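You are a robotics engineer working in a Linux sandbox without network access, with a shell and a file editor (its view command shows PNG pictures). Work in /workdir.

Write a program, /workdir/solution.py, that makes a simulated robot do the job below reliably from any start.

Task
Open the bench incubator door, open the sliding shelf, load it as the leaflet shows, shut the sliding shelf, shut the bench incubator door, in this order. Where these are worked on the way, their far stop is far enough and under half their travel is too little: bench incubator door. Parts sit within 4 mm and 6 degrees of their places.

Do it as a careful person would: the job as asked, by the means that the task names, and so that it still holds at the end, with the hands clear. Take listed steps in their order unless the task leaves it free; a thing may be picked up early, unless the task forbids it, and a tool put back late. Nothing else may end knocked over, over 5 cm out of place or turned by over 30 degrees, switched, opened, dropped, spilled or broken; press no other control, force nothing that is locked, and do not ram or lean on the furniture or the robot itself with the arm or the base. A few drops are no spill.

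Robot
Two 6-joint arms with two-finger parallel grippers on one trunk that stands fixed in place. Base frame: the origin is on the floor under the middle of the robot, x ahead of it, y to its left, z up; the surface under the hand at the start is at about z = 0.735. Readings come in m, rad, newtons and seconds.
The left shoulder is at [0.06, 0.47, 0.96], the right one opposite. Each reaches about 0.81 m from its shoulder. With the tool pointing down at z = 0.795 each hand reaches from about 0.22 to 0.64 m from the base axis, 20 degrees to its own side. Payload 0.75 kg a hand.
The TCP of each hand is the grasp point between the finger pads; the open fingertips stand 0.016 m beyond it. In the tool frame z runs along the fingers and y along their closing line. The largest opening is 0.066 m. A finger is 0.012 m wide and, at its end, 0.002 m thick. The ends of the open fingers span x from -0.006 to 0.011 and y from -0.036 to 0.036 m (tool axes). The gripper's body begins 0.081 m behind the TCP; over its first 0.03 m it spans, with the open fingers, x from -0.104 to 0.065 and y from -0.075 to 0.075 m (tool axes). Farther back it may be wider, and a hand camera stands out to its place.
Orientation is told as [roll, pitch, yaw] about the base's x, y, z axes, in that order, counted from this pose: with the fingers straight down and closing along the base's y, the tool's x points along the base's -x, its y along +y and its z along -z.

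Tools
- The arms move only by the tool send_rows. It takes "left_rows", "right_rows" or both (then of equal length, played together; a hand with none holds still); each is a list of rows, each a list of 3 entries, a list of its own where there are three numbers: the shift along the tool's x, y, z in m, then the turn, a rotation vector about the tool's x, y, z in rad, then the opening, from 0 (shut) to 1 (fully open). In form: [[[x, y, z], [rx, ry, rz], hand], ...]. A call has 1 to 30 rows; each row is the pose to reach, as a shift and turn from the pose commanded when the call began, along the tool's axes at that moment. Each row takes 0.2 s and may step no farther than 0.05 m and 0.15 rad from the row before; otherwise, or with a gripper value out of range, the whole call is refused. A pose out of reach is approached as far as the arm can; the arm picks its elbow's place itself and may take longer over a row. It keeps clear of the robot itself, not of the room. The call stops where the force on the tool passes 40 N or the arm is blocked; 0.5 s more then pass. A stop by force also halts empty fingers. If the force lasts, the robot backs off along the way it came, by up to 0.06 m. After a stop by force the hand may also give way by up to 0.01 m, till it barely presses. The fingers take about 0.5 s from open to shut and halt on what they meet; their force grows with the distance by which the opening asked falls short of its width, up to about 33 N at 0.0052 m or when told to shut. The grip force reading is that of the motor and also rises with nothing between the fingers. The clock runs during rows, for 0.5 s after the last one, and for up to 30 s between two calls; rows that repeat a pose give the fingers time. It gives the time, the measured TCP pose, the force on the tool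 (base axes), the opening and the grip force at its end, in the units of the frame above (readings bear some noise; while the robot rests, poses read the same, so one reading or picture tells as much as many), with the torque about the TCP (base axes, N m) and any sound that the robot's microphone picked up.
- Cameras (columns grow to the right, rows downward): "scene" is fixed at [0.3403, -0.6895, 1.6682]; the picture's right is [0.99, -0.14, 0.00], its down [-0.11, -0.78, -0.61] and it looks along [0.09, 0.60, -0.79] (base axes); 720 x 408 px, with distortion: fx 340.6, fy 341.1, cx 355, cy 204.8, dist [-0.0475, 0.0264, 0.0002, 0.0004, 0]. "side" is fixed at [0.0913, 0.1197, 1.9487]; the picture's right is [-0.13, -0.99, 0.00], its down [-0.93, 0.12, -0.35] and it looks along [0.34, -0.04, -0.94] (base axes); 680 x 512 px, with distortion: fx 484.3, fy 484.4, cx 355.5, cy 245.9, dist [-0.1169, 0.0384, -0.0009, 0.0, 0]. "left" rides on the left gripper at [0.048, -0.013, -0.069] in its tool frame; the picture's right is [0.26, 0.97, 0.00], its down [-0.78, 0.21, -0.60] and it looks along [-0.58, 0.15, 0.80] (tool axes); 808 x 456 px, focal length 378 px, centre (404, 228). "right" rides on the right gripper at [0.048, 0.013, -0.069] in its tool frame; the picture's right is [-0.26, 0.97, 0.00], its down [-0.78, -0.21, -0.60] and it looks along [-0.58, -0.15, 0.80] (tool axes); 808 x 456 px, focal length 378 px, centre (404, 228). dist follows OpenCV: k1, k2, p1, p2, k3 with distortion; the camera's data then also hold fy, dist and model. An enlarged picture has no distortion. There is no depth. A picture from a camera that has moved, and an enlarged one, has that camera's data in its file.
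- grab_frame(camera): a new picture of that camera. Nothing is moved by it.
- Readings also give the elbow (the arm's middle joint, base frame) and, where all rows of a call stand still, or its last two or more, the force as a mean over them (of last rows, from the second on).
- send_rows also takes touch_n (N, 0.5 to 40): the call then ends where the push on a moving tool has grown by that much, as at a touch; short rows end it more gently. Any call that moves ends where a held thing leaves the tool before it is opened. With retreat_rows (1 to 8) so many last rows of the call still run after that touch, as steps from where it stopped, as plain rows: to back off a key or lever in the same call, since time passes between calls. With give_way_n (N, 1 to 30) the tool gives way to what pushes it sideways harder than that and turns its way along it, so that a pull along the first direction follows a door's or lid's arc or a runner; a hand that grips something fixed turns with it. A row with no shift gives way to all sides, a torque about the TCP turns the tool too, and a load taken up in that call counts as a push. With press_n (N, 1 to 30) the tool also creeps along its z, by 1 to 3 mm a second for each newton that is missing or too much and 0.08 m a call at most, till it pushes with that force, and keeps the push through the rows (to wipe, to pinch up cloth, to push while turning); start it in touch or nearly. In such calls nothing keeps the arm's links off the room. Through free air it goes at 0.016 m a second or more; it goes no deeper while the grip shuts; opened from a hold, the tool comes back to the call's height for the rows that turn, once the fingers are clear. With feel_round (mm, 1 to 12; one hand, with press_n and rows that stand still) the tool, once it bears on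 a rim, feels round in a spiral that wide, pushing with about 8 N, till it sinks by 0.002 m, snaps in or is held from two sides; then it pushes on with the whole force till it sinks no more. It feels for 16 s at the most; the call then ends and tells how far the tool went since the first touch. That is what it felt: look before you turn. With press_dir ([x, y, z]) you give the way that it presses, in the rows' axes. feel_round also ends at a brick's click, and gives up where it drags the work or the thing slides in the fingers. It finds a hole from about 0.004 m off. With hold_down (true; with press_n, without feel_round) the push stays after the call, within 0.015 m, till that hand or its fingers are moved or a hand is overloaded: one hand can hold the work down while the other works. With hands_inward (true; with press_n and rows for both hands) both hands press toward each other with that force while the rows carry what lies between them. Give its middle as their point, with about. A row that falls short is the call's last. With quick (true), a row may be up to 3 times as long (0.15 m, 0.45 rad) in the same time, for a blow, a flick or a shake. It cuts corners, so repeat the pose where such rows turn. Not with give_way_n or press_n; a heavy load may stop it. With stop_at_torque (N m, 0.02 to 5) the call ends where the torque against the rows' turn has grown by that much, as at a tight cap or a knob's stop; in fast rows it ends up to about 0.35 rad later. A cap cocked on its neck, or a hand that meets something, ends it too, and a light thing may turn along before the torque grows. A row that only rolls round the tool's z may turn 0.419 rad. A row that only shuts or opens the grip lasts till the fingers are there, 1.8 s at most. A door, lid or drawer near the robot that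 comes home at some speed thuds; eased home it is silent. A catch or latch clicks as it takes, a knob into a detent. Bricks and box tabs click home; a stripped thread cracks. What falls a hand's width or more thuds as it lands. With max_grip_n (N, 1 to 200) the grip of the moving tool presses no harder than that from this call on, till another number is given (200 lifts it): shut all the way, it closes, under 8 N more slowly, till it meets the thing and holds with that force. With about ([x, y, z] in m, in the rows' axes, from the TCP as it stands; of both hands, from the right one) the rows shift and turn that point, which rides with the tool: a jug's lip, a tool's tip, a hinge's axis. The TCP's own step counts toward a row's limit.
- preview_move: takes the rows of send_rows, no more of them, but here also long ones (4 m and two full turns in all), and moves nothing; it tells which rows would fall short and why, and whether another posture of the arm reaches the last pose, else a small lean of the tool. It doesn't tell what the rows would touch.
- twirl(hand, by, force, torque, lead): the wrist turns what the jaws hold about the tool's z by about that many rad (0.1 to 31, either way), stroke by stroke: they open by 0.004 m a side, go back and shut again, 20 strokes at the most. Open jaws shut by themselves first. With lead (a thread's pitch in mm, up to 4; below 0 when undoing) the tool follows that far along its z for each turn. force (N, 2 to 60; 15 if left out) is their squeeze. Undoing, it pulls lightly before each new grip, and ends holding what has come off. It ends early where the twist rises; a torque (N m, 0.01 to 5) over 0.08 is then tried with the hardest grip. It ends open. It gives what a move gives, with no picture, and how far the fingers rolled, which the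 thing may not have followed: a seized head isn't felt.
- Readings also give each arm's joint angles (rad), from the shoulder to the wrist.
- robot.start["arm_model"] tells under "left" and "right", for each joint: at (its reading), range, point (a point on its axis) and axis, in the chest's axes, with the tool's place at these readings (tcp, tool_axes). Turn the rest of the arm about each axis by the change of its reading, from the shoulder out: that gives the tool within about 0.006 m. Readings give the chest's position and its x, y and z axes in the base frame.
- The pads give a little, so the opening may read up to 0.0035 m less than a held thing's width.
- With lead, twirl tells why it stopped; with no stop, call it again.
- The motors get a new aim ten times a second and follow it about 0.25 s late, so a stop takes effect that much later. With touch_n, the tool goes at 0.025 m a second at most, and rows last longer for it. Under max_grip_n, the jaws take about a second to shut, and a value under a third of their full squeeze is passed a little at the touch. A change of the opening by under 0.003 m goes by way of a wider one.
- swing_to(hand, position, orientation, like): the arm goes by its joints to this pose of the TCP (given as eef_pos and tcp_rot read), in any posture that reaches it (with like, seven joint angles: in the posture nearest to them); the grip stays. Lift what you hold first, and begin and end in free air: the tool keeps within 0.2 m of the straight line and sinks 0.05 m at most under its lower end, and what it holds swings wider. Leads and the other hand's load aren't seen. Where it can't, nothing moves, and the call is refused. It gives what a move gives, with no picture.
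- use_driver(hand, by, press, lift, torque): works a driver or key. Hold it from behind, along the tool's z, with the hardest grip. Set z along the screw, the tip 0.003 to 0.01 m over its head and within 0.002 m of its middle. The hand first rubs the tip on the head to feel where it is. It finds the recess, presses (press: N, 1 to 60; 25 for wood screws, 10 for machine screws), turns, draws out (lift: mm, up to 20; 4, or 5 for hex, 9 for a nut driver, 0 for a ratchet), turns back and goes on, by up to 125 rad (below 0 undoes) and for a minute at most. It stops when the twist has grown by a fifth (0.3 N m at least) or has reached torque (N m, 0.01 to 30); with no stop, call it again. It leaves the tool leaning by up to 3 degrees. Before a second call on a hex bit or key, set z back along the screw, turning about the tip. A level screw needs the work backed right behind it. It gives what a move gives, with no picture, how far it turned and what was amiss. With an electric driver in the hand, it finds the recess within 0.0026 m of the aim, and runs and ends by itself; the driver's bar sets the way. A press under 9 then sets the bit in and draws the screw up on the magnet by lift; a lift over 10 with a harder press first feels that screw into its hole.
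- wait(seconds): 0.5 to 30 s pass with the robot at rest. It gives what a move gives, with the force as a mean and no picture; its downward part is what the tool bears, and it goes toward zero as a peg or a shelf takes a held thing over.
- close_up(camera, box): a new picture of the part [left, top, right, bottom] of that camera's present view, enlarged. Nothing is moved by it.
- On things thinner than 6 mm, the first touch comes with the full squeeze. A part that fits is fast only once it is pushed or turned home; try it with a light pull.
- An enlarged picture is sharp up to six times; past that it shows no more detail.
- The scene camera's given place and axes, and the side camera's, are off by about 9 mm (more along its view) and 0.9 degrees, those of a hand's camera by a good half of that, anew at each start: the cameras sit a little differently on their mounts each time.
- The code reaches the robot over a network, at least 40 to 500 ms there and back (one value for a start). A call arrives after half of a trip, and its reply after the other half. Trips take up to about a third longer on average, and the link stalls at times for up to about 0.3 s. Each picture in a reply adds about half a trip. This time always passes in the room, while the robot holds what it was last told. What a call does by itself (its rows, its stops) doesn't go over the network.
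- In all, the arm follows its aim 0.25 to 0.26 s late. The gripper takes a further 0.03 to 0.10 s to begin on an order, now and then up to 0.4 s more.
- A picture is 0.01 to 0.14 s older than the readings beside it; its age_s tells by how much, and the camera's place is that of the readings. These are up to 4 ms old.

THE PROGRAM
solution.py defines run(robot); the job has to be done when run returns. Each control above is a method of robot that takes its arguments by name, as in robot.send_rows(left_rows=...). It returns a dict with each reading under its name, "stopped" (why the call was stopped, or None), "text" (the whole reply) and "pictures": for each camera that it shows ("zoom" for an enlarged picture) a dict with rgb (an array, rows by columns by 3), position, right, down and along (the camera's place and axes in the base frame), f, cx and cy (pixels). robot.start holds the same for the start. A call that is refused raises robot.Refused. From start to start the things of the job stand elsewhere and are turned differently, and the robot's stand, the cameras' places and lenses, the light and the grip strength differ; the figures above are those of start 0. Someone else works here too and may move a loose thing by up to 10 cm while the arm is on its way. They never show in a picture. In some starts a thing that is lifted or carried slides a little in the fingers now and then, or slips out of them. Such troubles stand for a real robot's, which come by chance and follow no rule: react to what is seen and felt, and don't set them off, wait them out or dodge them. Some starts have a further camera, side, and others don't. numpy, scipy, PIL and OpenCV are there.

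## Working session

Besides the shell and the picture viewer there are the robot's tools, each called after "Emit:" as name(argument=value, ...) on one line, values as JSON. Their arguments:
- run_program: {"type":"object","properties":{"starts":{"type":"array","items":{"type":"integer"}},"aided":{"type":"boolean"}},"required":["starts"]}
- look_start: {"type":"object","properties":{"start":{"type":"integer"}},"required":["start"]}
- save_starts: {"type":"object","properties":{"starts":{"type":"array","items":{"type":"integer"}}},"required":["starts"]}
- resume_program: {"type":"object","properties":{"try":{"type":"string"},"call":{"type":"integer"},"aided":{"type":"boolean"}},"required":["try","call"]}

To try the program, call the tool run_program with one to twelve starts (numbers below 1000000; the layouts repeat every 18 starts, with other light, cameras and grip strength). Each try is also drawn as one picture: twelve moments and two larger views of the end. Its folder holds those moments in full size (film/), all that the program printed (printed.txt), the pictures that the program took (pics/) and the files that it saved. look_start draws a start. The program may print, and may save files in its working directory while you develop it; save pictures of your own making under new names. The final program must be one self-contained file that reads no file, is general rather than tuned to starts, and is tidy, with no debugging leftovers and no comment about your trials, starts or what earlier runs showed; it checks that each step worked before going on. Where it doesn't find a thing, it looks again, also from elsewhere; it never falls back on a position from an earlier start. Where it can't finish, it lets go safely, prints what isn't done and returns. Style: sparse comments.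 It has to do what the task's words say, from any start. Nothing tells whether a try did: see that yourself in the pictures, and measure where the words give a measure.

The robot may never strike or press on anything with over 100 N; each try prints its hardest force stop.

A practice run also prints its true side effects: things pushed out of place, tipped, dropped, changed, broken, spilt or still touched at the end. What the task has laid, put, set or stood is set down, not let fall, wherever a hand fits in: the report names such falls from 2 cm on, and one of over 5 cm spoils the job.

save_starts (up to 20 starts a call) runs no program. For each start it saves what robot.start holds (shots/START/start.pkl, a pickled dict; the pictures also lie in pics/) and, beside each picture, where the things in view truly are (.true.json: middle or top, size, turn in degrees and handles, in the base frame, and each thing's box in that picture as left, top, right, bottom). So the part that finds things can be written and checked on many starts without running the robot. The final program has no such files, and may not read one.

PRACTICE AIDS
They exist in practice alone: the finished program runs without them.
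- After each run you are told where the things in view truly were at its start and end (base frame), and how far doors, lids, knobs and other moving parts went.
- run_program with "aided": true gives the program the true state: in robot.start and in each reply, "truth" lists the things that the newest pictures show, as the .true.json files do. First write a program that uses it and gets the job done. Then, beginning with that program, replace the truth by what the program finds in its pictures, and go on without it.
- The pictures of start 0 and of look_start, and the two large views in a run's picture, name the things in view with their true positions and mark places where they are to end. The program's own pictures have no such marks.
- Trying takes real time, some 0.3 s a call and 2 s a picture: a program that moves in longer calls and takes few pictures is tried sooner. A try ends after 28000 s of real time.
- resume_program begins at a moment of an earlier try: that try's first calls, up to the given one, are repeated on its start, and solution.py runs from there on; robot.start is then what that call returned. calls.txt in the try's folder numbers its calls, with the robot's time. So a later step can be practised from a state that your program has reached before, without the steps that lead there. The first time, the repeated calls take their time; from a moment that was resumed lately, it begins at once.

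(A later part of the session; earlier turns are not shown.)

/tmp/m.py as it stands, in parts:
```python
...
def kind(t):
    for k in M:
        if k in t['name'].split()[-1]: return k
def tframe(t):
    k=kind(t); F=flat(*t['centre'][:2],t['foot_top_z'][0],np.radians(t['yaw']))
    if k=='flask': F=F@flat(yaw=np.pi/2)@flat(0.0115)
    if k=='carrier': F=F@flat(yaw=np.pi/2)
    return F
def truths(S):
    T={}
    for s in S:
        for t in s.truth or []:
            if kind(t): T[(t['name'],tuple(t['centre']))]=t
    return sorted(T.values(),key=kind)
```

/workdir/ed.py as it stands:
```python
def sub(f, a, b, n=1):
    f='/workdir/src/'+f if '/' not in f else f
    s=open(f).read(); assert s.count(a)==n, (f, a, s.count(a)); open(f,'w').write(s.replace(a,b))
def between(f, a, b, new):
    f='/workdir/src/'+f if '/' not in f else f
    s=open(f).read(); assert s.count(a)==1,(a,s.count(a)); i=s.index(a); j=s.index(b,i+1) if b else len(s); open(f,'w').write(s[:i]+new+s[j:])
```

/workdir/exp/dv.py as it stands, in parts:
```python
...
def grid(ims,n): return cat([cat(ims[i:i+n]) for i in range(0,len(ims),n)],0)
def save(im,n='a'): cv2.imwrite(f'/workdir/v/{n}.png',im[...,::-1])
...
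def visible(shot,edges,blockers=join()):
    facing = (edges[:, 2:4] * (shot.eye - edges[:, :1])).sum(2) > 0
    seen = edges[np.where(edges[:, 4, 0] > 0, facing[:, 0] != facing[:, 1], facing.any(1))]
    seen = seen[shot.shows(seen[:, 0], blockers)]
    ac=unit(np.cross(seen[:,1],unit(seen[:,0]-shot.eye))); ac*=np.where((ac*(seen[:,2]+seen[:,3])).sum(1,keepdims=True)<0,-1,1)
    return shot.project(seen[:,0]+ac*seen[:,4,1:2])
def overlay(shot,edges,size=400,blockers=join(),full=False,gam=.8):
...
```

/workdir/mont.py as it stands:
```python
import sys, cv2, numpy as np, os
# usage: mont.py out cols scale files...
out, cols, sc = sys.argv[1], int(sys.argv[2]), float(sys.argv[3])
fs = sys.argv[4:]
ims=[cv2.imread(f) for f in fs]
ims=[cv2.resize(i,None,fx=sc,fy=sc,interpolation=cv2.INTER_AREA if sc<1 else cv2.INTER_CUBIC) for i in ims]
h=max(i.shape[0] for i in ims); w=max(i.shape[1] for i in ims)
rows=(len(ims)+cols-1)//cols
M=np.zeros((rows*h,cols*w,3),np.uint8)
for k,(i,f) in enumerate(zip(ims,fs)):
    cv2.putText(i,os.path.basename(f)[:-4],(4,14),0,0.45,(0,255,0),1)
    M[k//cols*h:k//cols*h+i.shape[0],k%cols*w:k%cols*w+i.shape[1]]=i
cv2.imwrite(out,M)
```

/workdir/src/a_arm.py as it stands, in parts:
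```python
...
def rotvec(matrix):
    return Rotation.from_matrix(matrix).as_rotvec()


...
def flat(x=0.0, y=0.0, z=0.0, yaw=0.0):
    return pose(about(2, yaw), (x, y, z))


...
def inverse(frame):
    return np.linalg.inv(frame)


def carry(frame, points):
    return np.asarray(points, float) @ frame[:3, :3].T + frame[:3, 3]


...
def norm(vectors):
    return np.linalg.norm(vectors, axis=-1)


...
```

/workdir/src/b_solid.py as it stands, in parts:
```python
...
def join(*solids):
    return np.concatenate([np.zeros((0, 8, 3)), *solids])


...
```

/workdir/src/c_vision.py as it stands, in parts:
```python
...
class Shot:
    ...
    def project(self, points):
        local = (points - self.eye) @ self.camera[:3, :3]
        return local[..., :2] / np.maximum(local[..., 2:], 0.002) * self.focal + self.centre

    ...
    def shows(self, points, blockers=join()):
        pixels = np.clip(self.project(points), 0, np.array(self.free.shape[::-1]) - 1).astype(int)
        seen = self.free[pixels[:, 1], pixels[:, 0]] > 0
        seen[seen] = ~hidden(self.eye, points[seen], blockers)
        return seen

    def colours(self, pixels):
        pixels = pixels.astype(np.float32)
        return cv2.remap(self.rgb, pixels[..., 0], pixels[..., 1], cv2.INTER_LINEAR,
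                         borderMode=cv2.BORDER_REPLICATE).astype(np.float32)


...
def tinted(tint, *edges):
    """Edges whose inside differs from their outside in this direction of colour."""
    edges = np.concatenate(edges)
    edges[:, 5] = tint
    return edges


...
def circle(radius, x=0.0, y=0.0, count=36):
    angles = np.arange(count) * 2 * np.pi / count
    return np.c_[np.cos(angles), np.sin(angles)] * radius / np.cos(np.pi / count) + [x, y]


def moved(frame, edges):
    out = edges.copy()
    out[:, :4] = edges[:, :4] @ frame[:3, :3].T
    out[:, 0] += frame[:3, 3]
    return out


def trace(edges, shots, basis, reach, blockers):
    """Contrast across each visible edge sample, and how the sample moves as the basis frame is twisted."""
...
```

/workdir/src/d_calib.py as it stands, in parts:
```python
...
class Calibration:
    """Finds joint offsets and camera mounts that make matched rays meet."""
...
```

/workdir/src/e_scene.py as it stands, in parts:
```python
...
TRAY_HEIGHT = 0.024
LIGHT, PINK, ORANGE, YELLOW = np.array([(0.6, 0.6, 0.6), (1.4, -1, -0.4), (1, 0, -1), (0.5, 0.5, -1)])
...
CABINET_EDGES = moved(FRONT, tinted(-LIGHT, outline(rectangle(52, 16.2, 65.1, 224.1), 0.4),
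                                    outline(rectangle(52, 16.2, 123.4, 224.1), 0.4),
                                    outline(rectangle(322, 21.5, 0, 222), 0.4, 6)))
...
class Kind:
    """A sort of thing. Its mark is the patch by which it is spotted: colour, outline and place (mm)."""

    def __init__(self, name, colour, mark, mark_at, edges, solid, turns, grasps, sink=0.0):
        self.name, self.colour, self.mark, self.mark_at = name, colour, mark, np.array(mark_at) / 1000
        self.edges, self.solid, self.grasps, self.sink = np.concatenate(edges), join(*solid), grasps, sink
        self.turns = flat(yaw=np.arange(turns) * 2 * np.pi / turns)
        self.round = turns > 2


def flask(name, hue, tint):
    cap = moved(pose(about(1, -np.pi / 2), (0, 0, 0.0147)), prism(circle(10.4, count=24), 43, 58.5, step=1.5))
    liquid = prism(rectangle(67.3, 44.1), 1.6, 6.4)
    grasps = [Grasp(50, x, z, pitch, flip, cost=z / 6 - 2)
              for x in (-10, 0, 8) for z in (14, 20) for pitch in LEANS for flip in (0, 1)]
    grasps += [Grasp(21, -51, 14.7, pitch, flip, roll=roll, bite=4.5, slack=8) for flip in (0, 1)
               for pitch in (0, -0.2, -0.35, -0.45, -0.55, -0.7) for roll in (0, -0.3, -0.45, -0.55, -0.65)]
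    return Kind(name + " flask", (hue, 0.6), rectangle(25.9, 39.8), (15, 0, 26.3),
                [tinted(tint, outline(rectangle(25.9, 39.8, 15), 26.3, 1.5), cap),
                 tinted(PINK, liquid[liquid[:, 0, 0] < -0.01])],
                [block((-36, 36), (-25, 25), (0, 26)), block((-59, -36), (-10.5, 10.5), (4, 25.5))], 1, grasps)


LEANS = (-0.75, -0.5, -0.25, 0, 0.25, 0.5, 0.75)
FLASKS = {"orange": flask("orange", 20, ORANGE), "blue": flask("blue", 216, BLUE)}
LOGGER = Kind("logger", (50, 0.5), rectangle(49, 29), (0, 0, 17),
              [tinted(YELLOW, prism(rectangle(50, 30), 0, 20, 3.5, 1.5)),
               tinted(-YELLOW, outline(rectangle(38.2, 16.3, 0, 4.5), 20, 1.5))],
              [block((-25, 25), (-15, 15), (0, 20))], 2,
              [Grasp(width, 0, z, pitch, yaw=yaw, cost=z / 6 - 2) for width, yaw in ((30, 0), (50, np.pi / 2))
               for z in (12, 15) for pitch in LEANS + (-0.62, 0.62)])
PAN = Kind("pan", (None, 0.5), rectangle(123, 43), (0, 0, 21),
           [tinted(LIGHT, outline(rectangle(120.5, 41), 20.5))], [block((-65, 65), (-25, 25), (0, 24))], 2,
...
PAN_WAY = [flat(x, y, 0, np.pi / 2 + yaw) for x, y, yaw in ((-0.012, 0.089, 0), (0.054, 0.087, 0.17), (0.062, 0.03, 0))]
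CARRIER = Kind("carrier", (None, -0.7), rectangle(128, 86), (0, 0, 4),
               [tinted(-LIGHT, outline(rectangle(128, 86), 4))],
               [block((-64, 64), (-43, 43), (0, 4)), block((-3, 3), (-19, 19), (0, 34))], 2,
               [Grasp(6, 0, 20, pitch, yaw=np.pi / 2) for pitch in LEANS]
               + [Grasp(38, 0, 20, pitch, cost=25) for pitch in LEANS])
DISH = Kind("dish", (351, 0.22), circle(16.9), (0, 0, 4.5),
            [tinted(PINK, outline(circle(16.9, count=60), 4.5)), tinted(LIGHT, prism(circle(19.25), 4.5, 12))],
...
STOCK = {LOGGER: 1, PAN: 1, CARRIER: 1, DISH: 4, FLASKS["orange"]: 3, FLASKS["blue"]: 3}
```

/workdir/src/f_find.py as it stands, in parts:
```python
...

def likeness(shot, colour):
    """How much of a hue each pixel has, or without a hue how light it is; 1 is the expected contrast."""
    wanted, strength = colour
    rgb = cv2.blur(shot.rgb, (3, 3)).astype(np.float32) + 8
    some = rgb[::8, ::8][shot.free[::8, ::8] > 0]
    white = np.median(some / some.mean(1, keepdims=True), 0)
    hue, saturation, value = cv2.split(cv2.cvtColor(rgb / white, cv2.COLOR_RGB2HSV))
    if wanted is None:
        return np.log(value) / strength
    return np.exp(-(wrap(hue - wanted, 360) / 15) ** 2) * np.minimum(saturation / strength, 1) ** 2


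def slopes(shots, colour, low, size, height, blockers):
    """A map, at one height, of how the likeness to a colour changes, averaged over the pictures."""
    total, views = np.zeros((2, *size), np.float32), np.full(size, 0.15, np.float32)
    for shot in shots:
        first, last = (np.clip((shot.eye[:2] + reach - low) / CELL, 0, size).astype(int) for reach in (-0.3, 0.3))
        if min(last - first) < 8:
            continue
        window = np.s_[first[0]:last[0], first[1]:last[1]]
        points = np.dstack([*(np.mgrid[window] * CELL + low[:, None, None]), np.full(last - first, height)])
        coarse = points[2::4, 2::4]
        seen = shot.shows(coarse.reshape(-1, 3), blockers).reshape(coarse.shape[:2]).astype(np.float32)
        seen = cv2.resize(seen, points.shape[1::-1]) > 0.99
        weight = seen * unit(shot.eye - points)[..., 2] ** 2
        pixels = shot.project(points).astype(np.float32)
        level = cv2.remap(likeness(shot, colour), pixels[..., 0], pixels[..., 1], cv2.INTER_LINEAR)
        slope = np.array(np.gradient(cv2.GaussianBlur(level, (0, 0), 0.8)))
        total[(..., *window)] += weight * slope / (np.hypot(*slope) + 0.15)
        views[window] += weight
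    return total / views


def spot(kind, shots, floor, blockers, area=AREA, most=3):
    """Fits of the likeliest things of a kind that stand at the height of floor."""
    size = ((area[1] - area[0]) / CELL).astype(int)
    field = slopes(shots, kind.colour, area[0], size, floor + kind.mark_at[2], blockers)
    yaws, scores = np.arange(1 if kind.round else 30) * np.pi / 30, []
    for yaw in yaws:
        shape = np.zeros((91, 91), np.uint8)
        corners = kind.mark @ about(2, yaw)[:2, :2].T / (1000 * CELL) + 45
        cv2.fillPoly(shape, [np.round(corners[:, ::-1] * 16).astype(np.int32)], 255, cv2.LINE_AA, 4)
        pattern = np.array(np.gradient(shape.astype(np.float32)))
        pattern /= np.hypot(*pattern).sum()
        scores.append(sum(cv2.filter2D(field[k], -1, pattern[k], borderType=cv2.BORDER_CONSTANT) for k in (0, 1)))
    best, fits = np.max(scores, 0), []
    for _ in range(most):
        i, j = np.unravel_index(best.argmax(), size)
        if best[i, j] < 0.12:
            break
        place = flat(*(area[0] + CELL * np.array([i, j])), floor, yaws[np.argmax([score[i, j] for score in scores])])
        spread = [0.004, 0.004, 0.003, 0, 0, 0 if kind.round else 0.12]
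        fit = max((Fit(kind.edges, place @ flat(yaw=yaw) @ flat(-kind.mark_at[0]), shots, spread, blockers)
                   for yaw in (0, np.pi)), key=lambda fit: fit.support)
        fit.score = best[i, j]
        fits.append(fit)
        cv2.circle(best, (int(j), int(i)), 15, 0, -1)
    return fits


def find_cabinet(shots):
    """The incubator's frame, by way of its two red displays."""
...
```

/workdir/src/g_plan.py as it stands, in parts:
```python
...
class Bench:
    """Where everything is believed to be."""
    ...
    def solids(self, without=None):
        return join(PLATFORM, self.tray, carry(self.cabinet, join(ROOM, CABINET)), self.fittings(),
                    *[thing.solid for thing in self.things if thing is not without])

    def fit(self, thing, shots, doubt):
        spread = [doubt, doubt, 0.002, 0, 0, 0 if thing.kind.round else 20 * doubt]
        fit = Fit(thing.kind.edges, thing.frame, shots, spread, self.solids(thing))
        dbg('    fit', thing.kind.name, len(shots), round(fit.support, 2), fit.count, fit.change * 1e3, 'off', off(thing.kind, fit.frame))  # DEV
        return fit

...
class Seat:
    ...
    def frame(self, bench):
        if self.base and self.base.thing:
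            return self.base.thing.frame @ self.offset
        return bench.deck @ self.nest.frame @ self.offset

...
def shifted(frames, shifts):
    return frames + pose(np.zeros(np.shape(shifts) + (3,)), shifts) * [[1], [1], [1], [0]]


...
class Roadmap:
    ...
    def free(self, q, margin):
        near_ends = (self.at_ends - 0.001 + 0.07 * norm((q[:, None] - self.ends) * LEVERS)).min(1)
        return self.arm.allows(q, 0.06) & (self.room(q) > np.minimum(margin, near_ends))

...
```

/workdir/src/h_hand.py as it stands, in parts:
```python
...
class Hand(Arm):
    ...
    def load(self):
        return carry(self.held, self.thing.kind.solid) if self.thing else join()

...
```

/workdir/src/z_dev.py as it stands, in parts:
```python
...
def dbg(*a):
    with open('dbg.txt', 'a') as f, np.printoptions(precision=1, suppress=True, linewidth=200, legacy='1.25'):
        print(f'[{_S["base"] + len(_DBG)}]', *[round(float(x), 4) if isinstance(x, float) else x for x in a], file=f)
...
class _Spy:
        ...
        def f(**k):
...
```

```bash
cd /workdir; cat > lg <<'E'
#!/bin/bash
# lg RUNDIR : compact log
grep -v '^  File\|^    [a-z~^]\|^Traceback\|^      *[~^]' /workdir/runs/$1/dbg.txt | sed 's/  */ /g; s/array//g; s/\[ /[/g; s/ \]/]/g'
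E
chmod +x lg; ./lg 018_start4; for s in 6 17 0; do ./lg 018_start$s; done
```

```text
[1] ==== STEP 0 looking over the bench t 1.2 cpu 0
[80] fingers left 0.94 [0.4 0. 0.7 0.1 -0.4 4.8]
[80] fingers right 0.95 [0.3 -0.1 0.6 -0.1 0. 1.]
[80] cabinet 968 0.5145 0.0496 0.6523 1788 [513.2 50. 735.6] -0.2065
[80] found logger [(0.4, 0.62), (0.13, 0.05)]
[80] found pan [(0.52, 0.77), (0.37, 0.33)]
[80] found carrier [(0.63, 0.62), (0.31, 0.07)]
[80] found dish [(0.44, 0.74), (0.46, 0.74), (0.49, 0.7), (0.41, 0.63), (0.18, 0.09)]
[80] found orange flask [(0.52, 0.72), (0.53, 0.7), (0.52, 0.69), (0.17, 0.05)]
[80] found blue flask [(0.51, 0.72), (0.5, 0.71), (0.51, 0.61), (0.17, 0.05)]
[81] ==== STEP 1 making room t 190.9 cpu 20
[81] MOVE dish left 44 (38.5, 0, 11, 0.3, 0, 0.0, 0.0) [355.9 -24.8] (([415., 550.]), 0.0)
[84] fit dish 1 0.65 96 [0.1 0.1 -0.7 -0. -0. -0.] off [0.8, -0.5, -0.9] 0.0deg tilt0
[88] fit dish 1 0.75 96 [0.3 -0.1 -0. 0. 0. 0.] off [0.5, -0.4, -1.0] 0.0deg tilt0
[88] fit dish 2 0.68 192 [0.2 -0. 0. 0. -0. -0.] off [0.6, -0.5, -0.9] 0.0deg tilt0
[89] reach [1.8 0.2 1.2]
[90] reach [2.6 -1. 0.8]
[92] gripped dish 0.0375 0.0385
[94] load dish 0.53 87 [0.1 0.3 -0.4 -0.1 7.9 -0.1] 0.0375 before [-0.1, 0.2, -0.8] 0.0deg tilt1 after [-0.2, -0.1, -0.5] 0.0deg tilt1
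[99] load dish 0.52 87 [0.2 -0.1 -0.1 0.2 -10.5 0.1] 0.0375 before [0.1, -0.6, -1.1] 0.0deg tilt0 after [0.0, -0.5, -0.9] 0.0deg tilt0
[101] down -0.5834
[104] MOVE pan left 36 (50, 0, 12, 0, 0, 0.0, 0.0) [387. 86.3] (([375., 600.]), 0.39)
[107] fit pan 1 0.92 108 [-0.2 -0.1 0.5 0. -0. 1.7] off [0.5, 0.0, -0.6] 0.2deg tilt0
[110] fit pan 1 0.77 76 [0.9 0.2 -1.3 -0. -0. -0.4] off [1.1, -0.6, -1.9] 0.2deg tilt0
[110] fit pan 2 0.8 184 [0.1 -0. -0.5 0. -0. 2.2] off [0.5, -0.1, -1.1] 0.3deg tilt0
[111] reach [1.4 2.8 -1.3]
[112] reach [1. 0.3 -1.9]
[114] gripped pan 0.0496 0.05
[116] load pan 0.77 76 [-2. 0.7 0.6 0.3 -5.4 6.4] 0.05 before [-0.7, 0.1, -1.3] 0.4deg tilt1 after [0.9, -1.2, -2.0] 0.0deg tilt1
[121] load pan 0.74 76 [-1.5 -0. 0.1 -0.5 17.3 -5.4] 0.05 before [1.7, 0.4, -2.3] -0.1deg tilt0 after [3.1, 1.0, -2.5] 0.2deg tilt0
[123] down -0.585
[127] ==== STEP 2 opening the door t 299.0 cpu 26
[130] reach [-0.3 -0.6 0.1]
[133] door [59.9 59.7] [-6.8, 21.4, -3.2]
[138] see door 0.89 100 [59.7 59.7] [59.6, 0.0]
[141] reach [-1.1 1.3 -0.7]
[143] door [77. 77.2] [5.5, 17.0, -1.0]
[144] door [78. 78.1] [5.3, 17.2, -2.0]
[145] door [78.7 78.8] [6.1, 17.9, -2.7]
[146] door [79.4 79.2] [6.4, 21.4, -3.7]
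[147] door [80.1 79.5] [7.1, 23.4, -4.2]
[148] door [80.8 79.9] [9.1, 26.9, -5.0]
[153] see door 0.63 116 [79.9 79.8] [79.7, 0.0, 7.0]
[154] ==== STEP 3 making room t 363.0 cpu 27
[155] ==== STEP 4 opening the shelf t 364.5 cpu 27
[159] reach [1.7 -0.2 1.4]
[160] reach [1.5 -0.6 -0.3]
[162] shelf 0.19 0.1922 [7.3, -18.0, -9.7]
[163] shelf 0.196 0.1966 [10.2, -18.1, -8.5]
[164] shelf 0.199 0.1988 [13.0, -15.8, -13.8]
[165] shelf 0.202 0.1993 [15.9, -13.4, -14.7]
[166] shelf 0.205 0.1996 [20.4, -21.4, -16.1]
[167] shelf 0.208 0.2049 [15.1, -21.7, -13.1]
[168] shelf 0.211 0.2056 [19.1, -24.1, -15.2]
[169] shelf 0.214 0.2063 [23.7, -25.3, -17.3]
[170] shelf 0.217 0.2118 [16.7, -18.9, -14.8]
[171] shelf 0.22 0.2125 [22.4, -26.9, -15.5]
[172] REPLY ['stopped in row 2 (left hand): the force on the tool passed its limit at 40 N (the readings are from after the stop); the commanded pose is now the measured one']
[172] Traceback (most recent call last):
<run_path>.Retry: the left arm was stopped: stopped in row 2 (left hand): the force on the tool passed its limit at 40 N (the readings are from after the stop); the commanded pose is now the measured one

[172] cpu 27.0913
[1] ==== STEP 0 looking over the bench t 1.1 cpu 0
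[80] fingers left 0.93 [-0.4 0. 0.3 -0.2 -0.5 6.2]
[80] fingers right 0.95 [-0.3 0.4 0.6 -0. 0.2 -2.8]
[80] cabinet 1483 0.5021 0.0462 0.4566 1742 [509.9 49.1 736.] 0.1509
[80] found logger [(0.48, 0.66), (0.14, 0.08)]
[80] found pan [(0.45, 0.73), (0.36, 0.29)]
[80] found carrier [(0.38, 0.0), (0.26, 0.0)]
[80] Traceback (most recent call last):
<run_path>.Retry: a carrier was not found

[80] cpu 14.4215
[1] ==== STEP 0 looking over the bench t 1.2 cpu 0
[80] fingers left 0.94 [0.2 0.4 0.9 0.4 -0.2 1.3]
[80] fingers right 0.92 [-0.2 1. -1.3 -0.3 0.5 -6.7]
[80] cabinet 868 0.5065 0.0455 0.5012 1724 [504.1 47.7 736.1] -0.322
[80] found logger [(0.13, 0.03)]
[80] Traceback (most recent call last):
<run_path>.Retry: a logger was not found

[80] cpu 8.7034
[1] ==== STEP 0 looking over the bench t 1.1 cpu 0
[80] fingers left 0.95 [-0.5 0.6 0.7 -0. -0.3 2.2]
[80] fingers right 0.93 [-0.1 -1.7 0.1 -0.4 0.2 -2.1]
[80] cabinet 1106 0.5115 0.0396 0.5573 1689 [512.8 47.7 735.1] -0.0883
[80] found logger [(0.17, 0.02)]
[80] Traceback (most recent call last):
<run_path>.Retry: a logger was not found

[80] cpu 10.0223
```

```bash
cd /workdir; cat exp/m.py exp/recal.py; sed -n '/def loadrun/,/^def \|^class /p' exp/base.py; python3 mont.py v/a.png 6 0.33 $(for s in $(seq 0 17); do ls shots/$s/pics/*scene.png; done)
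```

```text
exec(open('/workdir/exp/dv.py').read())
LYING = pose(about(1, -np.pi / 2), (0, 0, 0.015))
RINGS = [(x, y) for x in (42.3, -42.3) for y in (-22, 22)]
M=dict(
flask=np.concatenate([prism(rectangle(72,50),0,26), outline(rectangle(26,40,15.5),26.2,2), moved(LYING,prism(circle(10.7),43,59,lid=True,step=2))]),
pan=np.concatenate([prism(rectangle(130,50),0,24,lid=True), outline(rectangle(120,40),21)]),
logger=prism(rectangle(50,30),0,20,2,step=2),
carrier=np.concatenate([prism(rectangle(128,86),0,4),prism(rectangle(6,38),4,34,lid=True)]),
dish=np.concatenate([prism(circle(19.5),0,12,lid=True), outline(circle(16.5),4)]))
def kind(t):
    for k in M:
        if k in t['name'].split()[-1]: return k
def tframe(t):
    k=kind(t); F=flat(*t['centre'][:2],t['foot_top_z'][0],np.radians(t['yaw']))
    if k=='flask': F=F@flat(yaw=np.pi/2)@flat(0.0115)
    if k=='carrier': F=F@flat(yaw=np.pi/2)
    return F
def truths(S):
    T={}
    for s in S:
        for t in s.truth or []:
            if kind(t): T[(t['name'],tuple(t['centre']))]=t
    return sorted(T.values(),key=kind)
exec(open('/workdir/exp/dv.py').read())
for d in sys.argv[1:]:
    A,S=load(d,cal='none')
    c=Calibration(A,S)
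    print(d,c.values[:24]*1e3)
    pickle.dump({a.name: (a.offsets, a.mount, a.given_mount) for a in A}, open(glob.glob(f'/workdir/runs/{d}')[0]+'/cal.pkl', 'wb'))
def loadrun(d):
    import glob
    st, L = pickle.load(open(d + '/log.pkl', 'rb'))
    fs = sorted((f for f in glob.glob(d + '/pics/*.png') if '/000_' not in f), key=lambda f: int(os.path.basename(f).split('_')[0]))
    ps = [(c, p) for e in L for c, p in e['reply']['pictures'].items()]
    for (c, p), f in zip(ps, fs[len(fs) - len(ps):]):
        assert c in f
        p['rgb'] = cv2.imread(f)[:, :, ::-1].copy(); p['file'] = f
    return st, L
class Bot:
```

View /workdir/v/a.png

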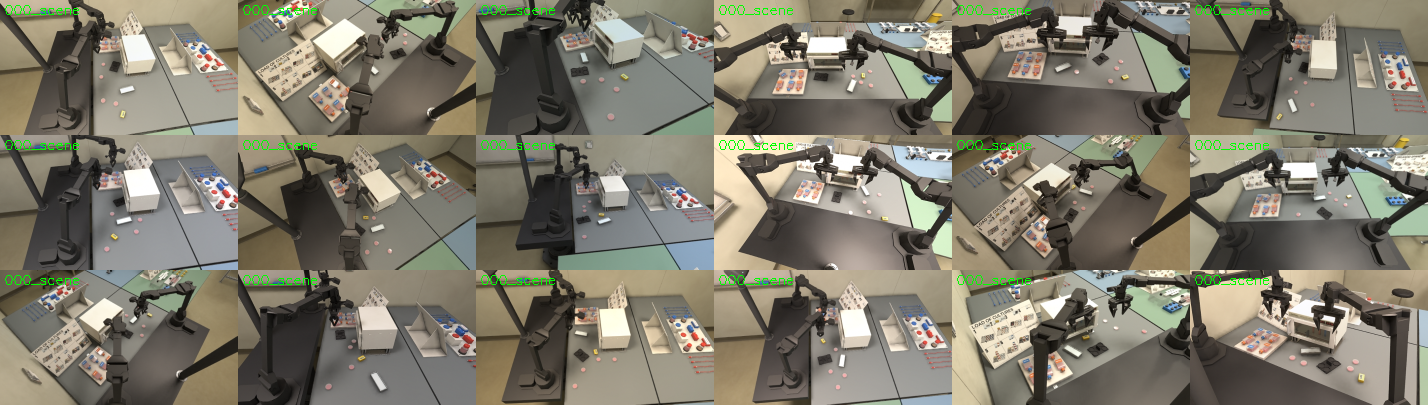

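```bash
cd /workdir; export OMP_NUM_THREADS=1; python3 exp/recal.py 018_start6 018_start17 018_start0 >/dev/null; cat > exp/t5.py <<'E'
exec(open('/workdir/exp/m.py').read())
ims=[]
for d,K in (('018_start17',LOGGER),('018_start0',LOGGER),('018_start6',CARRIER)):
    A,S=load(d); t=[t for t in truths(S) if kind(t)==K.name][0]; F=tframe(t); cab=find_cabinet(S); B=Bench(cab).solids()
    F=shifted(F,(cab[:3,3]-[.51,.05,.735]))
    E=moved(F,K.edges); sh=np.array([s.shows(E[:,0],B).mean()-.5*norm(s.eye-F[:3,3]) for s in S]); print(np.sort(sh)[::-1][:10])
    for k in np.argsort(-sh)[:4]:
        s=S[k]; ims.append(overlay(s,E[:0] if 0 else E[::9],400,B,full=True,gam=1))
        rgb=s.rgb.astype(np.float32)+8; some=rgb[::8,::8][s.free[::8,::8]>0]; w=np.median(some/some.mean(1,keepdims=True),0)
        c=s.colours(s.project(carry(F,[[.022,0,.02],[-.022,0,.02]]))[None])[0]; print(w,c,cv2.cvtColor(((c+8)/w)[None],cv2.COLOR_RGB2HSV)[0].ravel())
save(grid(ims,4),'b')
E
python3 exp/t5.py | tr -d '\n' | sed 's/\]\[/]\n[/g'
```

```text
cabinet 868 0.5064623600148948 0.04547977361568227 0.5011873474840621 1724 [504.11  47.68 736.09] -0.32195784798801036[0.83 0.83 0.82 0.81 0.8  0.8  0.79 0.79 0.76 0.72]
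[1.06 1.01 0.92] [[255. 255. 216.] [255. 255. 192.]] [101.72   0.07 259.74  76.84   0.17 259.74]
[1.07 1.01 0.92] [[254. 254. 174.] [255. 254. 155.]] [ 73.06   0.24 258.96  69.08   0.32 258.96]
[1.06 1.01 0.92] [[254. 254. 252.] [255. 253. 184.]] [218.7    0.13 281.54  72.78   0.19 257.76]
[1.07 1.01 0.92] [[255. 255. 217.] [254. 251. 194.]] [110.77   0.06 259.98  77.02   0.14 256.02]cabinet 1106 0.5115249458841846 0.0396113215527628 0.5572873185347438 1689 [512.76  47.74 735.07] -0.08828460627808529[0.83 0.82 0.8  0.8  0.78 0.76 0.74 0.7  0.62 0.56]
[1.06 1.02 0.91] [[245. 240. 141.] [242. 215. 107.]] [ 63.79   0.32 243.41  50.77   0.46 235.59]
[1.05 1.02 0.92] [[242. 240. 187.] [242. 234. 155.]] [ 71.9    0.13 243.36  60.47   0.26 237.47]
[1.06 1.02 0.92] [[220. 218. 195.] [221. 215. 141.]] [162.03   0.03 222.15  63.28   0.26 219.2 ]
[1.06 1.02 0.92] [[235. 230. 202.] [234. 231. 180.]] [121.49   0.02 234.13  74.38   0.13 235.11]cabinet 1483 0.5020846798637961 0.046229560865972935 0.4566041326113939 1742 [509.87  49.09 735.99] 0.15090930796364593[0.54 0.54 0.53 0.52 0.5  0.46 0.46 0.46 0.34 0.33]
[1.04 1.   0.96] [[45. 40. 38.] [53. 49. 47.]] [  0.92   0.06  50.88 346.96   0.03  58.55]
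[1. 1. 1.] [[50. 48. 48.] [50. 48. 48.]] [356.65   0.03  58.   356.65   0.03  58.  ]
[1.01 1.   0.98] [[37. 36. 36.] [44. 43. 43.]] [275.83   0.02  44.74 266.17   0.02  51.86]
[1.02 1.   0.97] [[41. 39. 39.] [52. 50. 51.]] [284.42   0.03  48.26 257.3    0.04  60.58]
```

View /workdir/v/b.png

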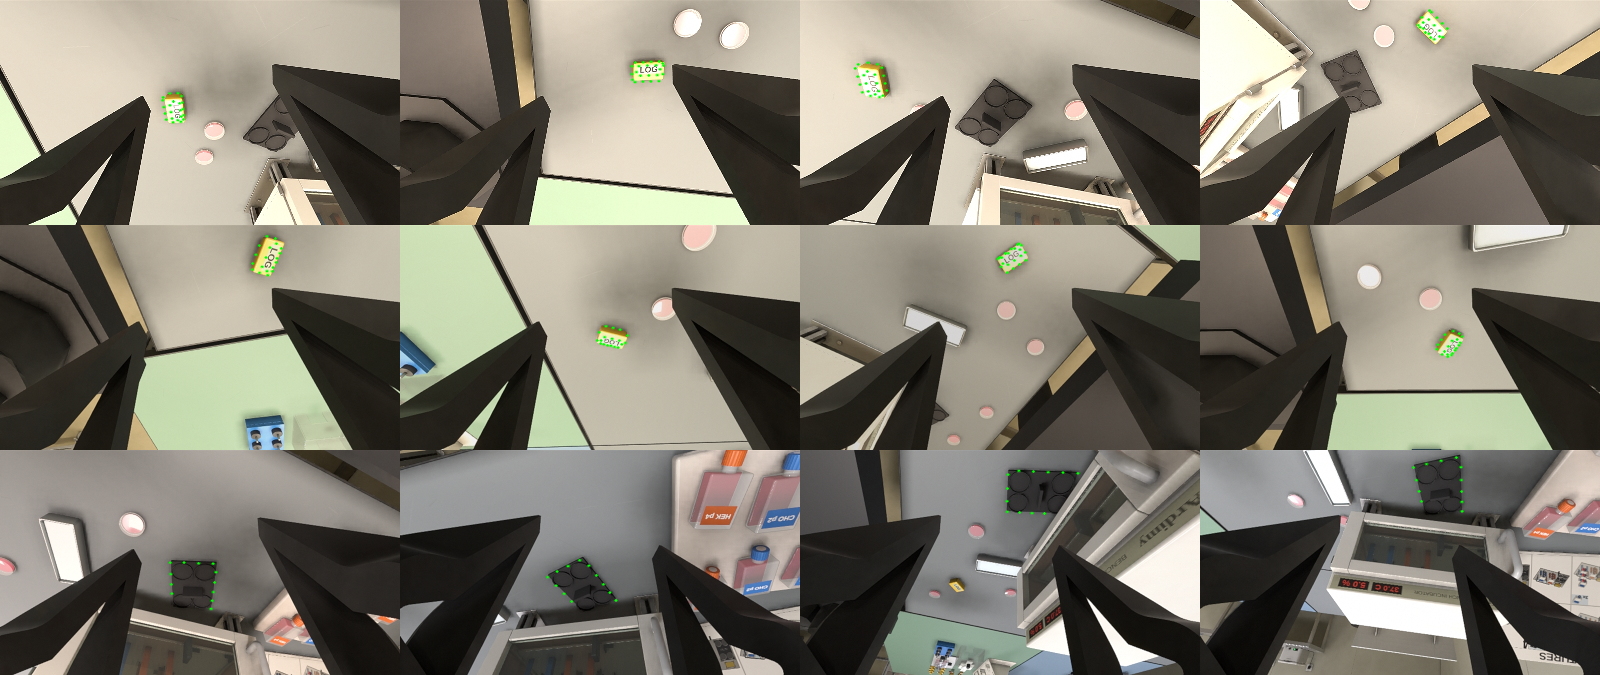

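```bash
cd /workdir; export OMP_NUM_THREADS=1
python3 - <<'E'
from ed import *
between('f_find.py','def likeness','def slopes','''def likeness(shot, tint):
    """How much of a tint each pixel has, against the picture's own grey."""
    rgb = cv2.blur(shot.rgb, (3, 3)).astype(np.float32) + 20
    return np.log(rgb) @ np.float32(tint) * 2.5


''')
sub('f_find.py','def slopes(shots, colour,','def slopes(shots, tint,')
sub('f_find.py','likeness to a colour','likeness to a tint')
sub('f_find.py','likeness(shot, colour)','likeness(shot, tint)')
sub('f_find.py','kind.colour','kind.tint')
sub('e_scene.py','spotted: colour,','spotted: tint,')
sub('e_scene.py','name, colour, mark, mark_at, edges','name, tint, mark, mark_at, edges')
sub('e_scene.py','self.colour, self.mark, self.mark_at = name, colour,','self.tint, self.mark, self.mark_at = name, tint,')
sub('e_scene.py','def flask(name, hue, tint)','def flask(name, tint)')
sub('e_scene.py','(hue, 0.6)','tint')
sub('e_scene.py','"orange", 20, ','"orange", ')
sub('e_scene.py','"blue", 216, ','"blue", ')
sub('e_scene.py','(50, 0.5)','YELLOW + LIGHT / 3')
sub('e_scene.py','tinted(YELLOW, prism','tinted(YELLOW + LIGHT / 3, prism')
sub('e_scene.py','(None, 0.5)','LIGHT / 2')
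sub('e_scene.py','(None, -0.7)','-LIGHT / 2')
sub('e_scene.py','(351, 0.22), circle(16.9), (0, 0, 4.5)','PINK + LIGHT / 3, circle(18.3), (0, 0, 7)')
E
cat > exp/ev.py <<'E'
exec(open('/workdir/exp/m.py').read())
def dbg(*a): pass
KS=os.environ.get('KS')
for d in sys.argv[1:]:
    A,S=load(d); S=[s for s in S if s.call<=80]; T=truths(S); cab=find_cabinet(S); B=Bench(cab).solids(); W=cab@inverse(flat(.51,round(cab[1,3]/.05)*.05,.735)); out=d[4:]
    for K,n in STOCK.items():
        if KS and K.name[:3] not in KS: continue
        P=np.array([(W@tframe(t))[:3,3] for t in T if kind(t)==K.name.split()[-1] and K.name.split()[0] in t['name']])
        fits=spot(K,S,cab[2,3]+TRAY_HEIGHT*('flask' in K.name),B,most=n+3)
        good=[norm(P-f.frame[:3,3]).min()<.004 for f in fits]
        tr_=[f for f,g in zip(fits,good) if g]; fa=[f for f,g in zip(fits,good) if not g]
        out+=f" | {K.name[:3]} {'' if len(tr_)==n else 'MISS'}{min([f.score for f in tr_],default=0)*100:.0f}/{max([f.score for f in fa],default=0)*100:.0f} {min([f.support for f in tr_],default=0)*100:.0f}/{max([f.support for f in fa],default=0)*100:.0f}"
        if len(tr_)<n: print(K.name,P,[(f.frame[:2,3],round(f.score,2),f.count) for f in fits])
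    print(out,flush=True)
E
(python3 exp/ev.py 018_start0 018_start6 018_start17 018_start4 > /tmp/m4.txt 2>&1 & python3 exp/ev.py 015_start2 015_start7 015_start13 > /tmp/m2.txt 2>&1; wait); cat /tmp/m4.txt /tmp/m2.txt
```

```text
orange flask [[0.34 0.45 0.76]
 [0.33 0.29 0.76]
 [0.47 0.28 0.76]] [(array([0.34, 0.45]), np.float32(0.6), 1615), (array([0.5 , 0.28]), np.float32(0.59), 1442), (array([0.33, 0.29]), np.float32(0.59), 1981), (array([0.45, 0.46]), np.float32(0.32), 1810), (array([0.45, 0.37]), np.float32(0.3), 2278), (array([0.33, 0.38]), np.float32(0.29), 1889)]
blue flask [[0.34 0.37 0.76]
 [0.47 0.45 0.76]
 [0.46 0.36 0.76]] [(array([0.34, 0.37]), np.float32(0.7), 1997), (array([0.5 , 0.45]), np.float32(0.68), 964), (array([0.49, 0.36]), np.float32(0.66), 1342), (array([0.45, 0.28]), np.float32(0.23), 2691), (array([0.28, 0.36]), np.float32(0.23), 1461), (array([0.39, 0.29]), np.float32(0.22), 2466)]
start0 | log 42/26 43/16 | pan 48/36 62/26 | car 65/33 65/26 | dis 44/26 52/13 | ora MISS59/59 68/71 | blu MISS70/68 67/72
pan [[ 0.46 -0.17  0.74]] [(array([ 0.46, -0.17]), np.float32(0.45), 1698), (array([0.28, 0.38]), np.float32(0.37), 813), (array([0.28, 0.43]), np.float32(0.36), 836), (array([0.28, 0.3 ]), np.float32(0.34), 835)]
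dish [[ 0.37 -0.08  0.74]
 [ 0.54 -0.28  0.74]
 [ 0.59 -0.17  0.74]
 [ 0.3  -0.4   0.74]] [(array([ 0.37, -0.08]), np.float32(0.6), 1191), (array([ 0.3, -0.4]), np.float32(0.58), 986), (array([ 0.59, -0.17]), np.float32(0.56), 227), (array([ 0.54, -0.28]), np.float32(0.55), 306), (array([ 0.36, -0.3 ]), np.float32(0.36), 1176), (array([ 0.42, -0.18]), np.float32(0.31), 1512), (array([ 0.5 , -0.16]), np.float32(0.26), 1670)]
orange flask [[0.34 0.45 0.76]
 [0.31 0.29 0.76]
 [0.49 0.29 0.76]] [(array([0.32, 0.29]), np.float32(0.66), 1666), (array([0.34, 0.45]), np.float32(0.64), 1639), (array([0.52, 0.29]), np.float32(0.38), 923), (array([0.44, 0.42]), np.float32(0.28), 2105), (array([ 0.18, -0.41]), np.float32(0.27), 107), (array([0.18, 0.41]), np.float32(0.27), 109)]
blue flask [[0.33 0.37 0.76]
 [0.46 0.45 0.76]
 [0.46 0.37 0.76]] [(array([0.33, 0.37]), np.float32(0.66), 1898), (array([0.49, 0.45]), np.float32(0.61), 1053), (array([0.49, 0.37]), np.float32(0.59), 1227), (array([0.39, 0.43]), np.float32(0.33), 1943), (array([0.47, 0.32]), np.float32(0.23), 2393), (array([0.37, 0.28]), np.float32(0.21), 2274)]
start6 | log 69/36 62/12 | pan MISS0/45 0/73 | car 43/29 0/27 | dis MISS58/56 67/81 | ora MISS66/64 71/78 | blu MISS66/61 69/66
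blue flask [[0.29 0.36 0.76]
 [0.46 0.45 0.76]
 [0.46 0.37 0.76]] [(array([0.29, 0.36]), np.float32(0.71), 1946), (array([0.49, 0.37]), np.float32(0.69), 1375), (array([0.46, 0.45]), np.float32(0.69), 1967), (array([0.39, 0.46]), np.float32(0.38), 1804), (array([0.36, 0.28]), np.float32(0.28), 2204), (array([0.43, 0.33]), np.float32(0.28), 2712)]
start17 | log 48/32 47/12 | pan 49/34 67/27 | car 62/32 56/9 | dis 41/26 49/15 | ora 65/33 63/13 | blu MISS69/69 64/64
orange flask [[0.34 0.45 0.76]
 [0.34 0.29 0.76]
 [0.46 0.29 0.76]] [(array([0.34, 0.45]), np.float32(0.7), 1566), (array([0.34, 0.29]), np.float32(0.68), 1800), (array([0.49, 0.29]), np.float32(0.68), 1370), (array([0.45, 0.46]), np.float32(0.32), 1788), (array([0.19, 0.45]), np.float32(0.31), 88), (array([0.32, 0.39]), np.float32(0.31), 1565)]
blue flask [[0.34 0.37 0.76]
 [0.47 0.45 0.76]
 [0.44 0.37 0.76]] [(array([0.44, 0.37]), np.float32(0.72), 2345), (array([0.34, 0.37]), np.float32(0.72), 1658), (array([0.5 , 0.45]), np.float32(0.69), 1059), (array([0.45, 0.32]), np.float32(0.26), 2469), (array([0.39, 0.44]), np.float32(0.25), 2042), (array([0.48, 0.39]), np.float32(0.24), 2269)]
start4 | log 67/35 59/13 | pan 52/41 77/33 | car 70/35 62/15 | dis 54/29 63/14 | ora MISS68/68 69/72 | blu MISS72/69 62/71
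blue flask [[0.35 0.32 0.76]
 [0.46 0.4  0.76]
 [0.46 0.32 0.76]] [(array([0.35, 0.32]), np.float32(0.69), 1895), (array([0.49, 0.39]), np.float32(0.69), 1246), (array([0.49, 0.32]), np.float32(0.68), 1318), (array([0.39, 0.25]), np.float32(0.29), 2484), (array([0.42, 0.31]), np.float32(0.25), 2418), (array([0.39, 0.38]), np.float32(0.24), 2104)]
start2 | log 58/34 64/10 | pan 55/38 81/34 | car 65/32 69/28 | dis 46/31 59/18 | ora 65/32 66/12 | blu MISS69/69 71/70
orange flask [[0.36 0.45 0.76]
 [0.34 0.29 0.76]
 [0.46 0.29 0.76]] [(array([0.36, 0.45]), np.float32(0.7), 1732), (array([0.49, 0.29]), np.float32(0.69), 1333), (array([0.34, 0.29]), np.float32(0.68), 1883), (array([0.31, 0.38]), np.float32(0.31), 1618), (array([0.45, 0.48]), np.float32(0.3), 1610), (array([0.45, 0.37]), np.float32(0.3), 2380)]
blue flask [[0.33 0.37 0.76]
 [0.46 0.45 0.76]
 [0.47 0.36 0.76]] [(array([0.33, 0.37]), np.float32(0.71), 1655), (array([0.46, 0.45]), np.float32(0.71), 1829), (array([0.49, 0.36]), np.float32(0.69), 1242), (array([0.4 , 0.29]), np.float32(0.31), 2561), (array([0.47, 0.49]), np.float32(0.3), 1247), (array([0.44, 0.31]), np.float32(0.25), 2512)]
start7 | log 72/32 64/16 | pan 51/40 70/35 | car 62/31 69/11 | dis 55/32 65/16 | ora MISS68/69 71/74 | blu MISS71/69 62/69
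orange flask [[0.34 0.45 0.76]
 [0.31 0.28 0.76]
 [0.47 0.29 0.76]] [(array([0.34, 0.45]), np.float32(0.7), 1639), (array([0.31, 0.27]), np.float32(0.67), 1994), (array([0.5 , 0.29]), np.float32(0.67), 1414), (array([0.44, 0.42]), np.float32(0.32), 2273), (array([0.44, 0.38]), np.float32(0.32), 2350), (array([0.31, 0.39]), np.float32(0.32), 1848)]
start13 | log 65/34 52/15 | pan 49/35 65/46 | car 68/37 71/35 | dis 58/30 68/17 | ora MISS67/67 65/70 | blu 70/30 64/9
```

```bash
cd /workdir; export OMP_NUM_THREADS=1; python3 - <<'E'
from ed import *
sub('f_find.py','for yaw in (0, np.pi)), key=lambda fit: fit.support)','for yaw in (0, np.pi)), key=lambda fit: fit.support * fit.count)')
E
cat > exp/t5.py <<'E'
exec(open('/workdir/exp/m.py').read())
A,S=load('018_start6'); T=truths(S); cab=find_cabinet(S); B=Bench(cab).solids()
for K,n in STOCK.items():
    P=np.array([tframe(t)[:3,3] for t in T if kind(t)==K.name.split()[-1]])
    for f in spot(K,S,cab[2,3]+TRAY_HEIGHT*('flask' in K.name),B,most=n):
        d=f.frame[:3,3]-P; print(K.name,f.frame[:2,3],d[norm(d).argmin()]*1e3,f.count,round(f.support,2),f.change*1e3)
E=moved(cab,CABINET_EDGES); sh=np.array([len(visible(s,E))/len(E)-norm(s.eye-E[:,0].mean(0)) for s in S])
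save(grid([overlay(S[k],E,520)[130:390] for k in np.argsort(-sh)[:6]],3))
E
python3 exp/t5.py
```

```text
cabinet 1483 0.5020846798637961 0.046229560865972935 0.4566041326113939 1742 [509.87  49.09 735.99] 0.15090930796364593
logger [ 0.36 -0.31] [-0.32 -1.34 -1.78] 1997 0.62 [ 0.71  0.28 -2.77  0.    0.   -8.31]
pan [ 0.46 -0.17] [-0.56 -1.33 -4.68] 1698 0.73 [ 4.47  0.13 -5.68 -0.    0.   59.8 ]
carrier [0.46 0.06] [-3.02 -0.01  0.99] 0 0.0 [ 0.  0.  0. -0.  0.  0.]
dish [ 0.37 -0.08] [-0.11 -1.43 -2.98] 1191 0.77 [-0.11  0.57 -3.97 -0.    0.    0.  ]
dish [ 0.3 -0.4] [-0.01 -0.83 -2.11] 986 0.67 [-0.01 -0.83 -3.1   0.    0.    0.  ]
dish [ 0.59 -0.17] [ 0.1  -1.3  -4.47] 227 0.81 [ 1.1   0.7  -5.46  0.    0.    0.  ]
dish [ 0.54 -0.28] [-0.79 -0.76 -4.12] 306 0.75 [-2.21 -1.24 -5.11 -0.   -0.   -0.  ]
orange flask [0.32 0.29] [ 0.11 -1.39 -2.67] 1666 0.71 [-0.2   1.08 -3.66 -0.    0.    1.48]
orange flask [0.34 0.45] [ 0.23 -1.84 -2.75] 1639 0.67 [  1.7    2.56  -3.74  -0.     0.   -47.52]
orange flask [0.49 0.29] [-0.21 -1.67 -3.86] 2215 0.64 [ 2.17 -0.02 -4.85 -0.    0.   13.11]
blue flask [0.33 0.37] [-0.62 -1.89 -2.74] 1898 0.69 [ 1.67  0.92 -3.73 -0.    0.   33.95]
blue flask [0.46 0.45] [-0.64 -1.18 -3.65] 1866 0.63 [  3.85   1.23  -4.64  -0.     0.   -55.57]
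blue flask [0.46 0.37] [-0.79 -1.36 -3.71] 2254 0.61 [  3.58  -0.35  -4.7   -0.     0.   -35.49]
```

View /workdir/v/a.png

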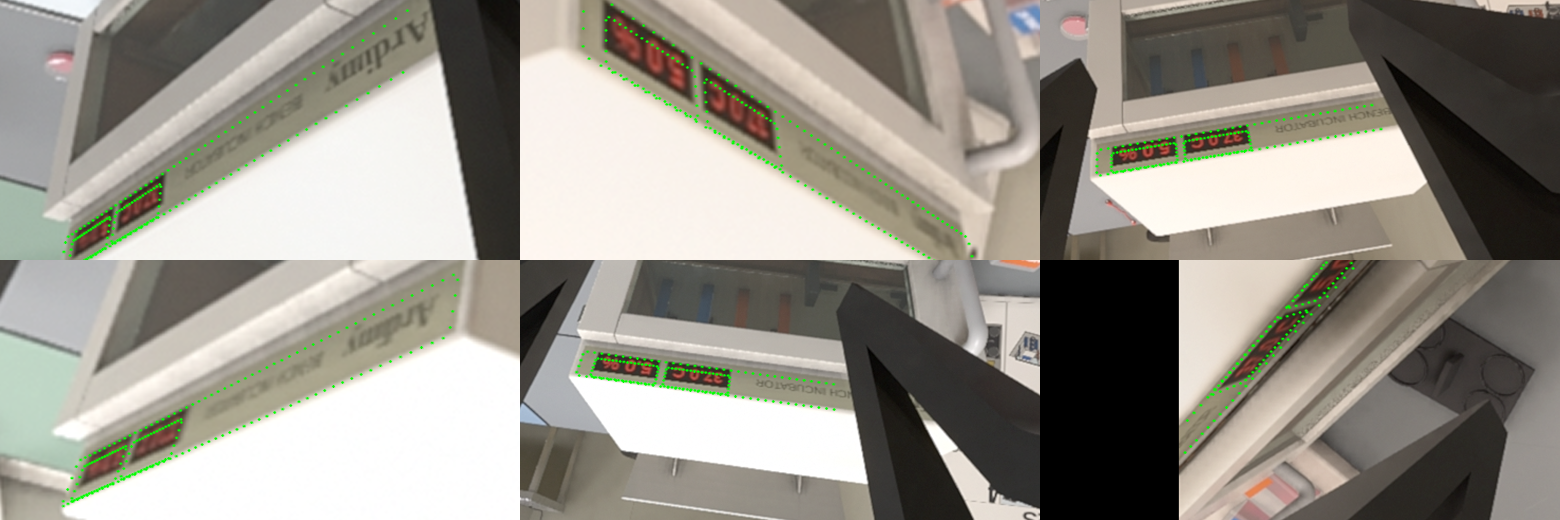

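```bash
cd /workdir; export OMP_NUM_THREADS=1; cat > exp/t6.py <<'E'
exec(open('/workdir/exp/m.py').read())
def dbg(*a): pass
np.set_printoptions(precision=1)
for d in sys.argv[1:]:
    A,S=load(d,cal='none'); S=[s for s in S if s.call<=80]
    c=Calibration(A,S); st=A[0].link.robot.start
    print(d,len(S),len(c.pairs[0]),round(c.agreement,2),np.array(st['chest position'])*1e3,rotvec(np.array(st['chest axes']))*1e3); print('  v',c.values[:24]*1e3); print('  d',c.doubt*1e3)
E
(python3 exp/t6.py 018_start0 018_start6  > /tmp/m4.txt 2>&1 & python3 exp/t6.py 018_start17 018_start4 > /tmp/m2.txt 2>&1; wait); cat /tmp/m4.txt /tmp/m2.txt
```

```text
018_start0 36 10780 0.34 [ -0.   -0.  959.9] [ 0.   0.  -0.4]
  v [  6.    0.8 -10.  -20.7   5.8  35.2   2.   -5.7   0.3  -2.4   0.4  -1.4  17.    6.7  -2.5 -61.3 -11.2  52.9  -2.9  -2.9   2.6  -5.6   0.5   7.8]
  d [0.7 1.1 1.2 0.4 0.9 1.8 0.2 0.2 0.1 0.4 1.  1.3 0.7 1.2 1.6 0.5 1.1 1.8 0.2 0.2 0.2 0.5 1.1 1.2]
018_start6 36 8481 0.35 [ -0.1   0.  960. ] [0. 0. 0.]
  v [ 13.3   3.6   9.4 -38.7 -19.   12.1   0.2  -1.4  -7.8  -4.7   5.1  -5.9   1.2   4.4   5.9  -5.3 -14.2  50.1   1.8  -2.1  -2.8  10.5  -0.8   8.3]
  d [0.8 1.1 1.3 0.4 0.9 1.8 0.2 0.2 0.2 0.5 1.1 1.3 0.7 1.3 1.7 0.5 1.2 1.8 0.2 0.2 0.2 0.5 1.1 1.2]
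018_start17 36 6883 0.25 [  0.    0.2 960.1] [0. 0. 0.]
  v [  6.8  -6.8   3.4 -26.7  29.6  -9.8  -3.3  -0.5  15.4   4.1   1.7  -1.7 -13.9  -3.5   4.   41.4  15.7 -89.2  -2.9  -2.    0.2   0.4 -11.1  -2.7]
  d [1.  1.4 1.4 0.4 1.1 1.5 0.2 0.2 0.1 0.5 0.9 1.  0.9 1.7 2.2 0.7 1.5 2.1 0.2 0.2 0.2 0.8 1.1 1.2]
018_start4 36 8718 0.34 [  0.1   0.  959.9] [0. 0. 0.]
  v [-10.7  -1.1  -2.   17.5 -21.2  10.3   0.5   1.2   2.9  -7.5   1.8  -6.1  -9.3  -3.6   0.6  20.1  -9.8   6.8   0.4  -0.   -2.6  -0.3  -0.4  -1.7]
  d [0.8 1.1 1.3 0.4 0.9 1.6 0.2 0.2 0.1 0.5 0.9 1.1 0.7 1.2 1.7 0.5 1.2 1.8 0.2 0.2 0.2 0.5 1.  1.2]
```

```bash
cd /workdir; export OMP_NUM_THREADS=1; cat > exp/t5.py <<'E'
exec(open('/workdir/exp/m.py').read())
A,S=load('018_start6'); T=truths(S); cab=flat(.51,.049,.736); B=Bench(cab).solids()
f=spot(CARRIER,S,.736,B,most=1)[0]; print(f.frame,f.count)
F=tframe([t for t in T if kind(t)=='carrier'][0]); print(F)
for G in (f.frame,F):
    print(len(trace(moved(G,CARRIER.edges),S,G,5,B)[0]),len(trace(moved(G,CARRIER.edges),S,G,5,join())[0]),sum(len(visible(s,moved(G,CARRIER.edges),B)) for s in S))
E
python3 exp/t5.py
```

```text
[[ 0.95 -0.31  0.    0.46]
 [ 0.31  0.95  0.    0.06]
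 [-0.    0.    1.    0.74]
 [ 0.    0.    0.    1.  ]] 0
[[ 0.95 -0.33  0.    0.46]
 [ 0.33  0.95  0.    0.06]
 [ 0.    0.    1.    0.73]
 [ 0.    0.    0.    1.  ]]
1561 2249 1561
1505 2259 1505
```

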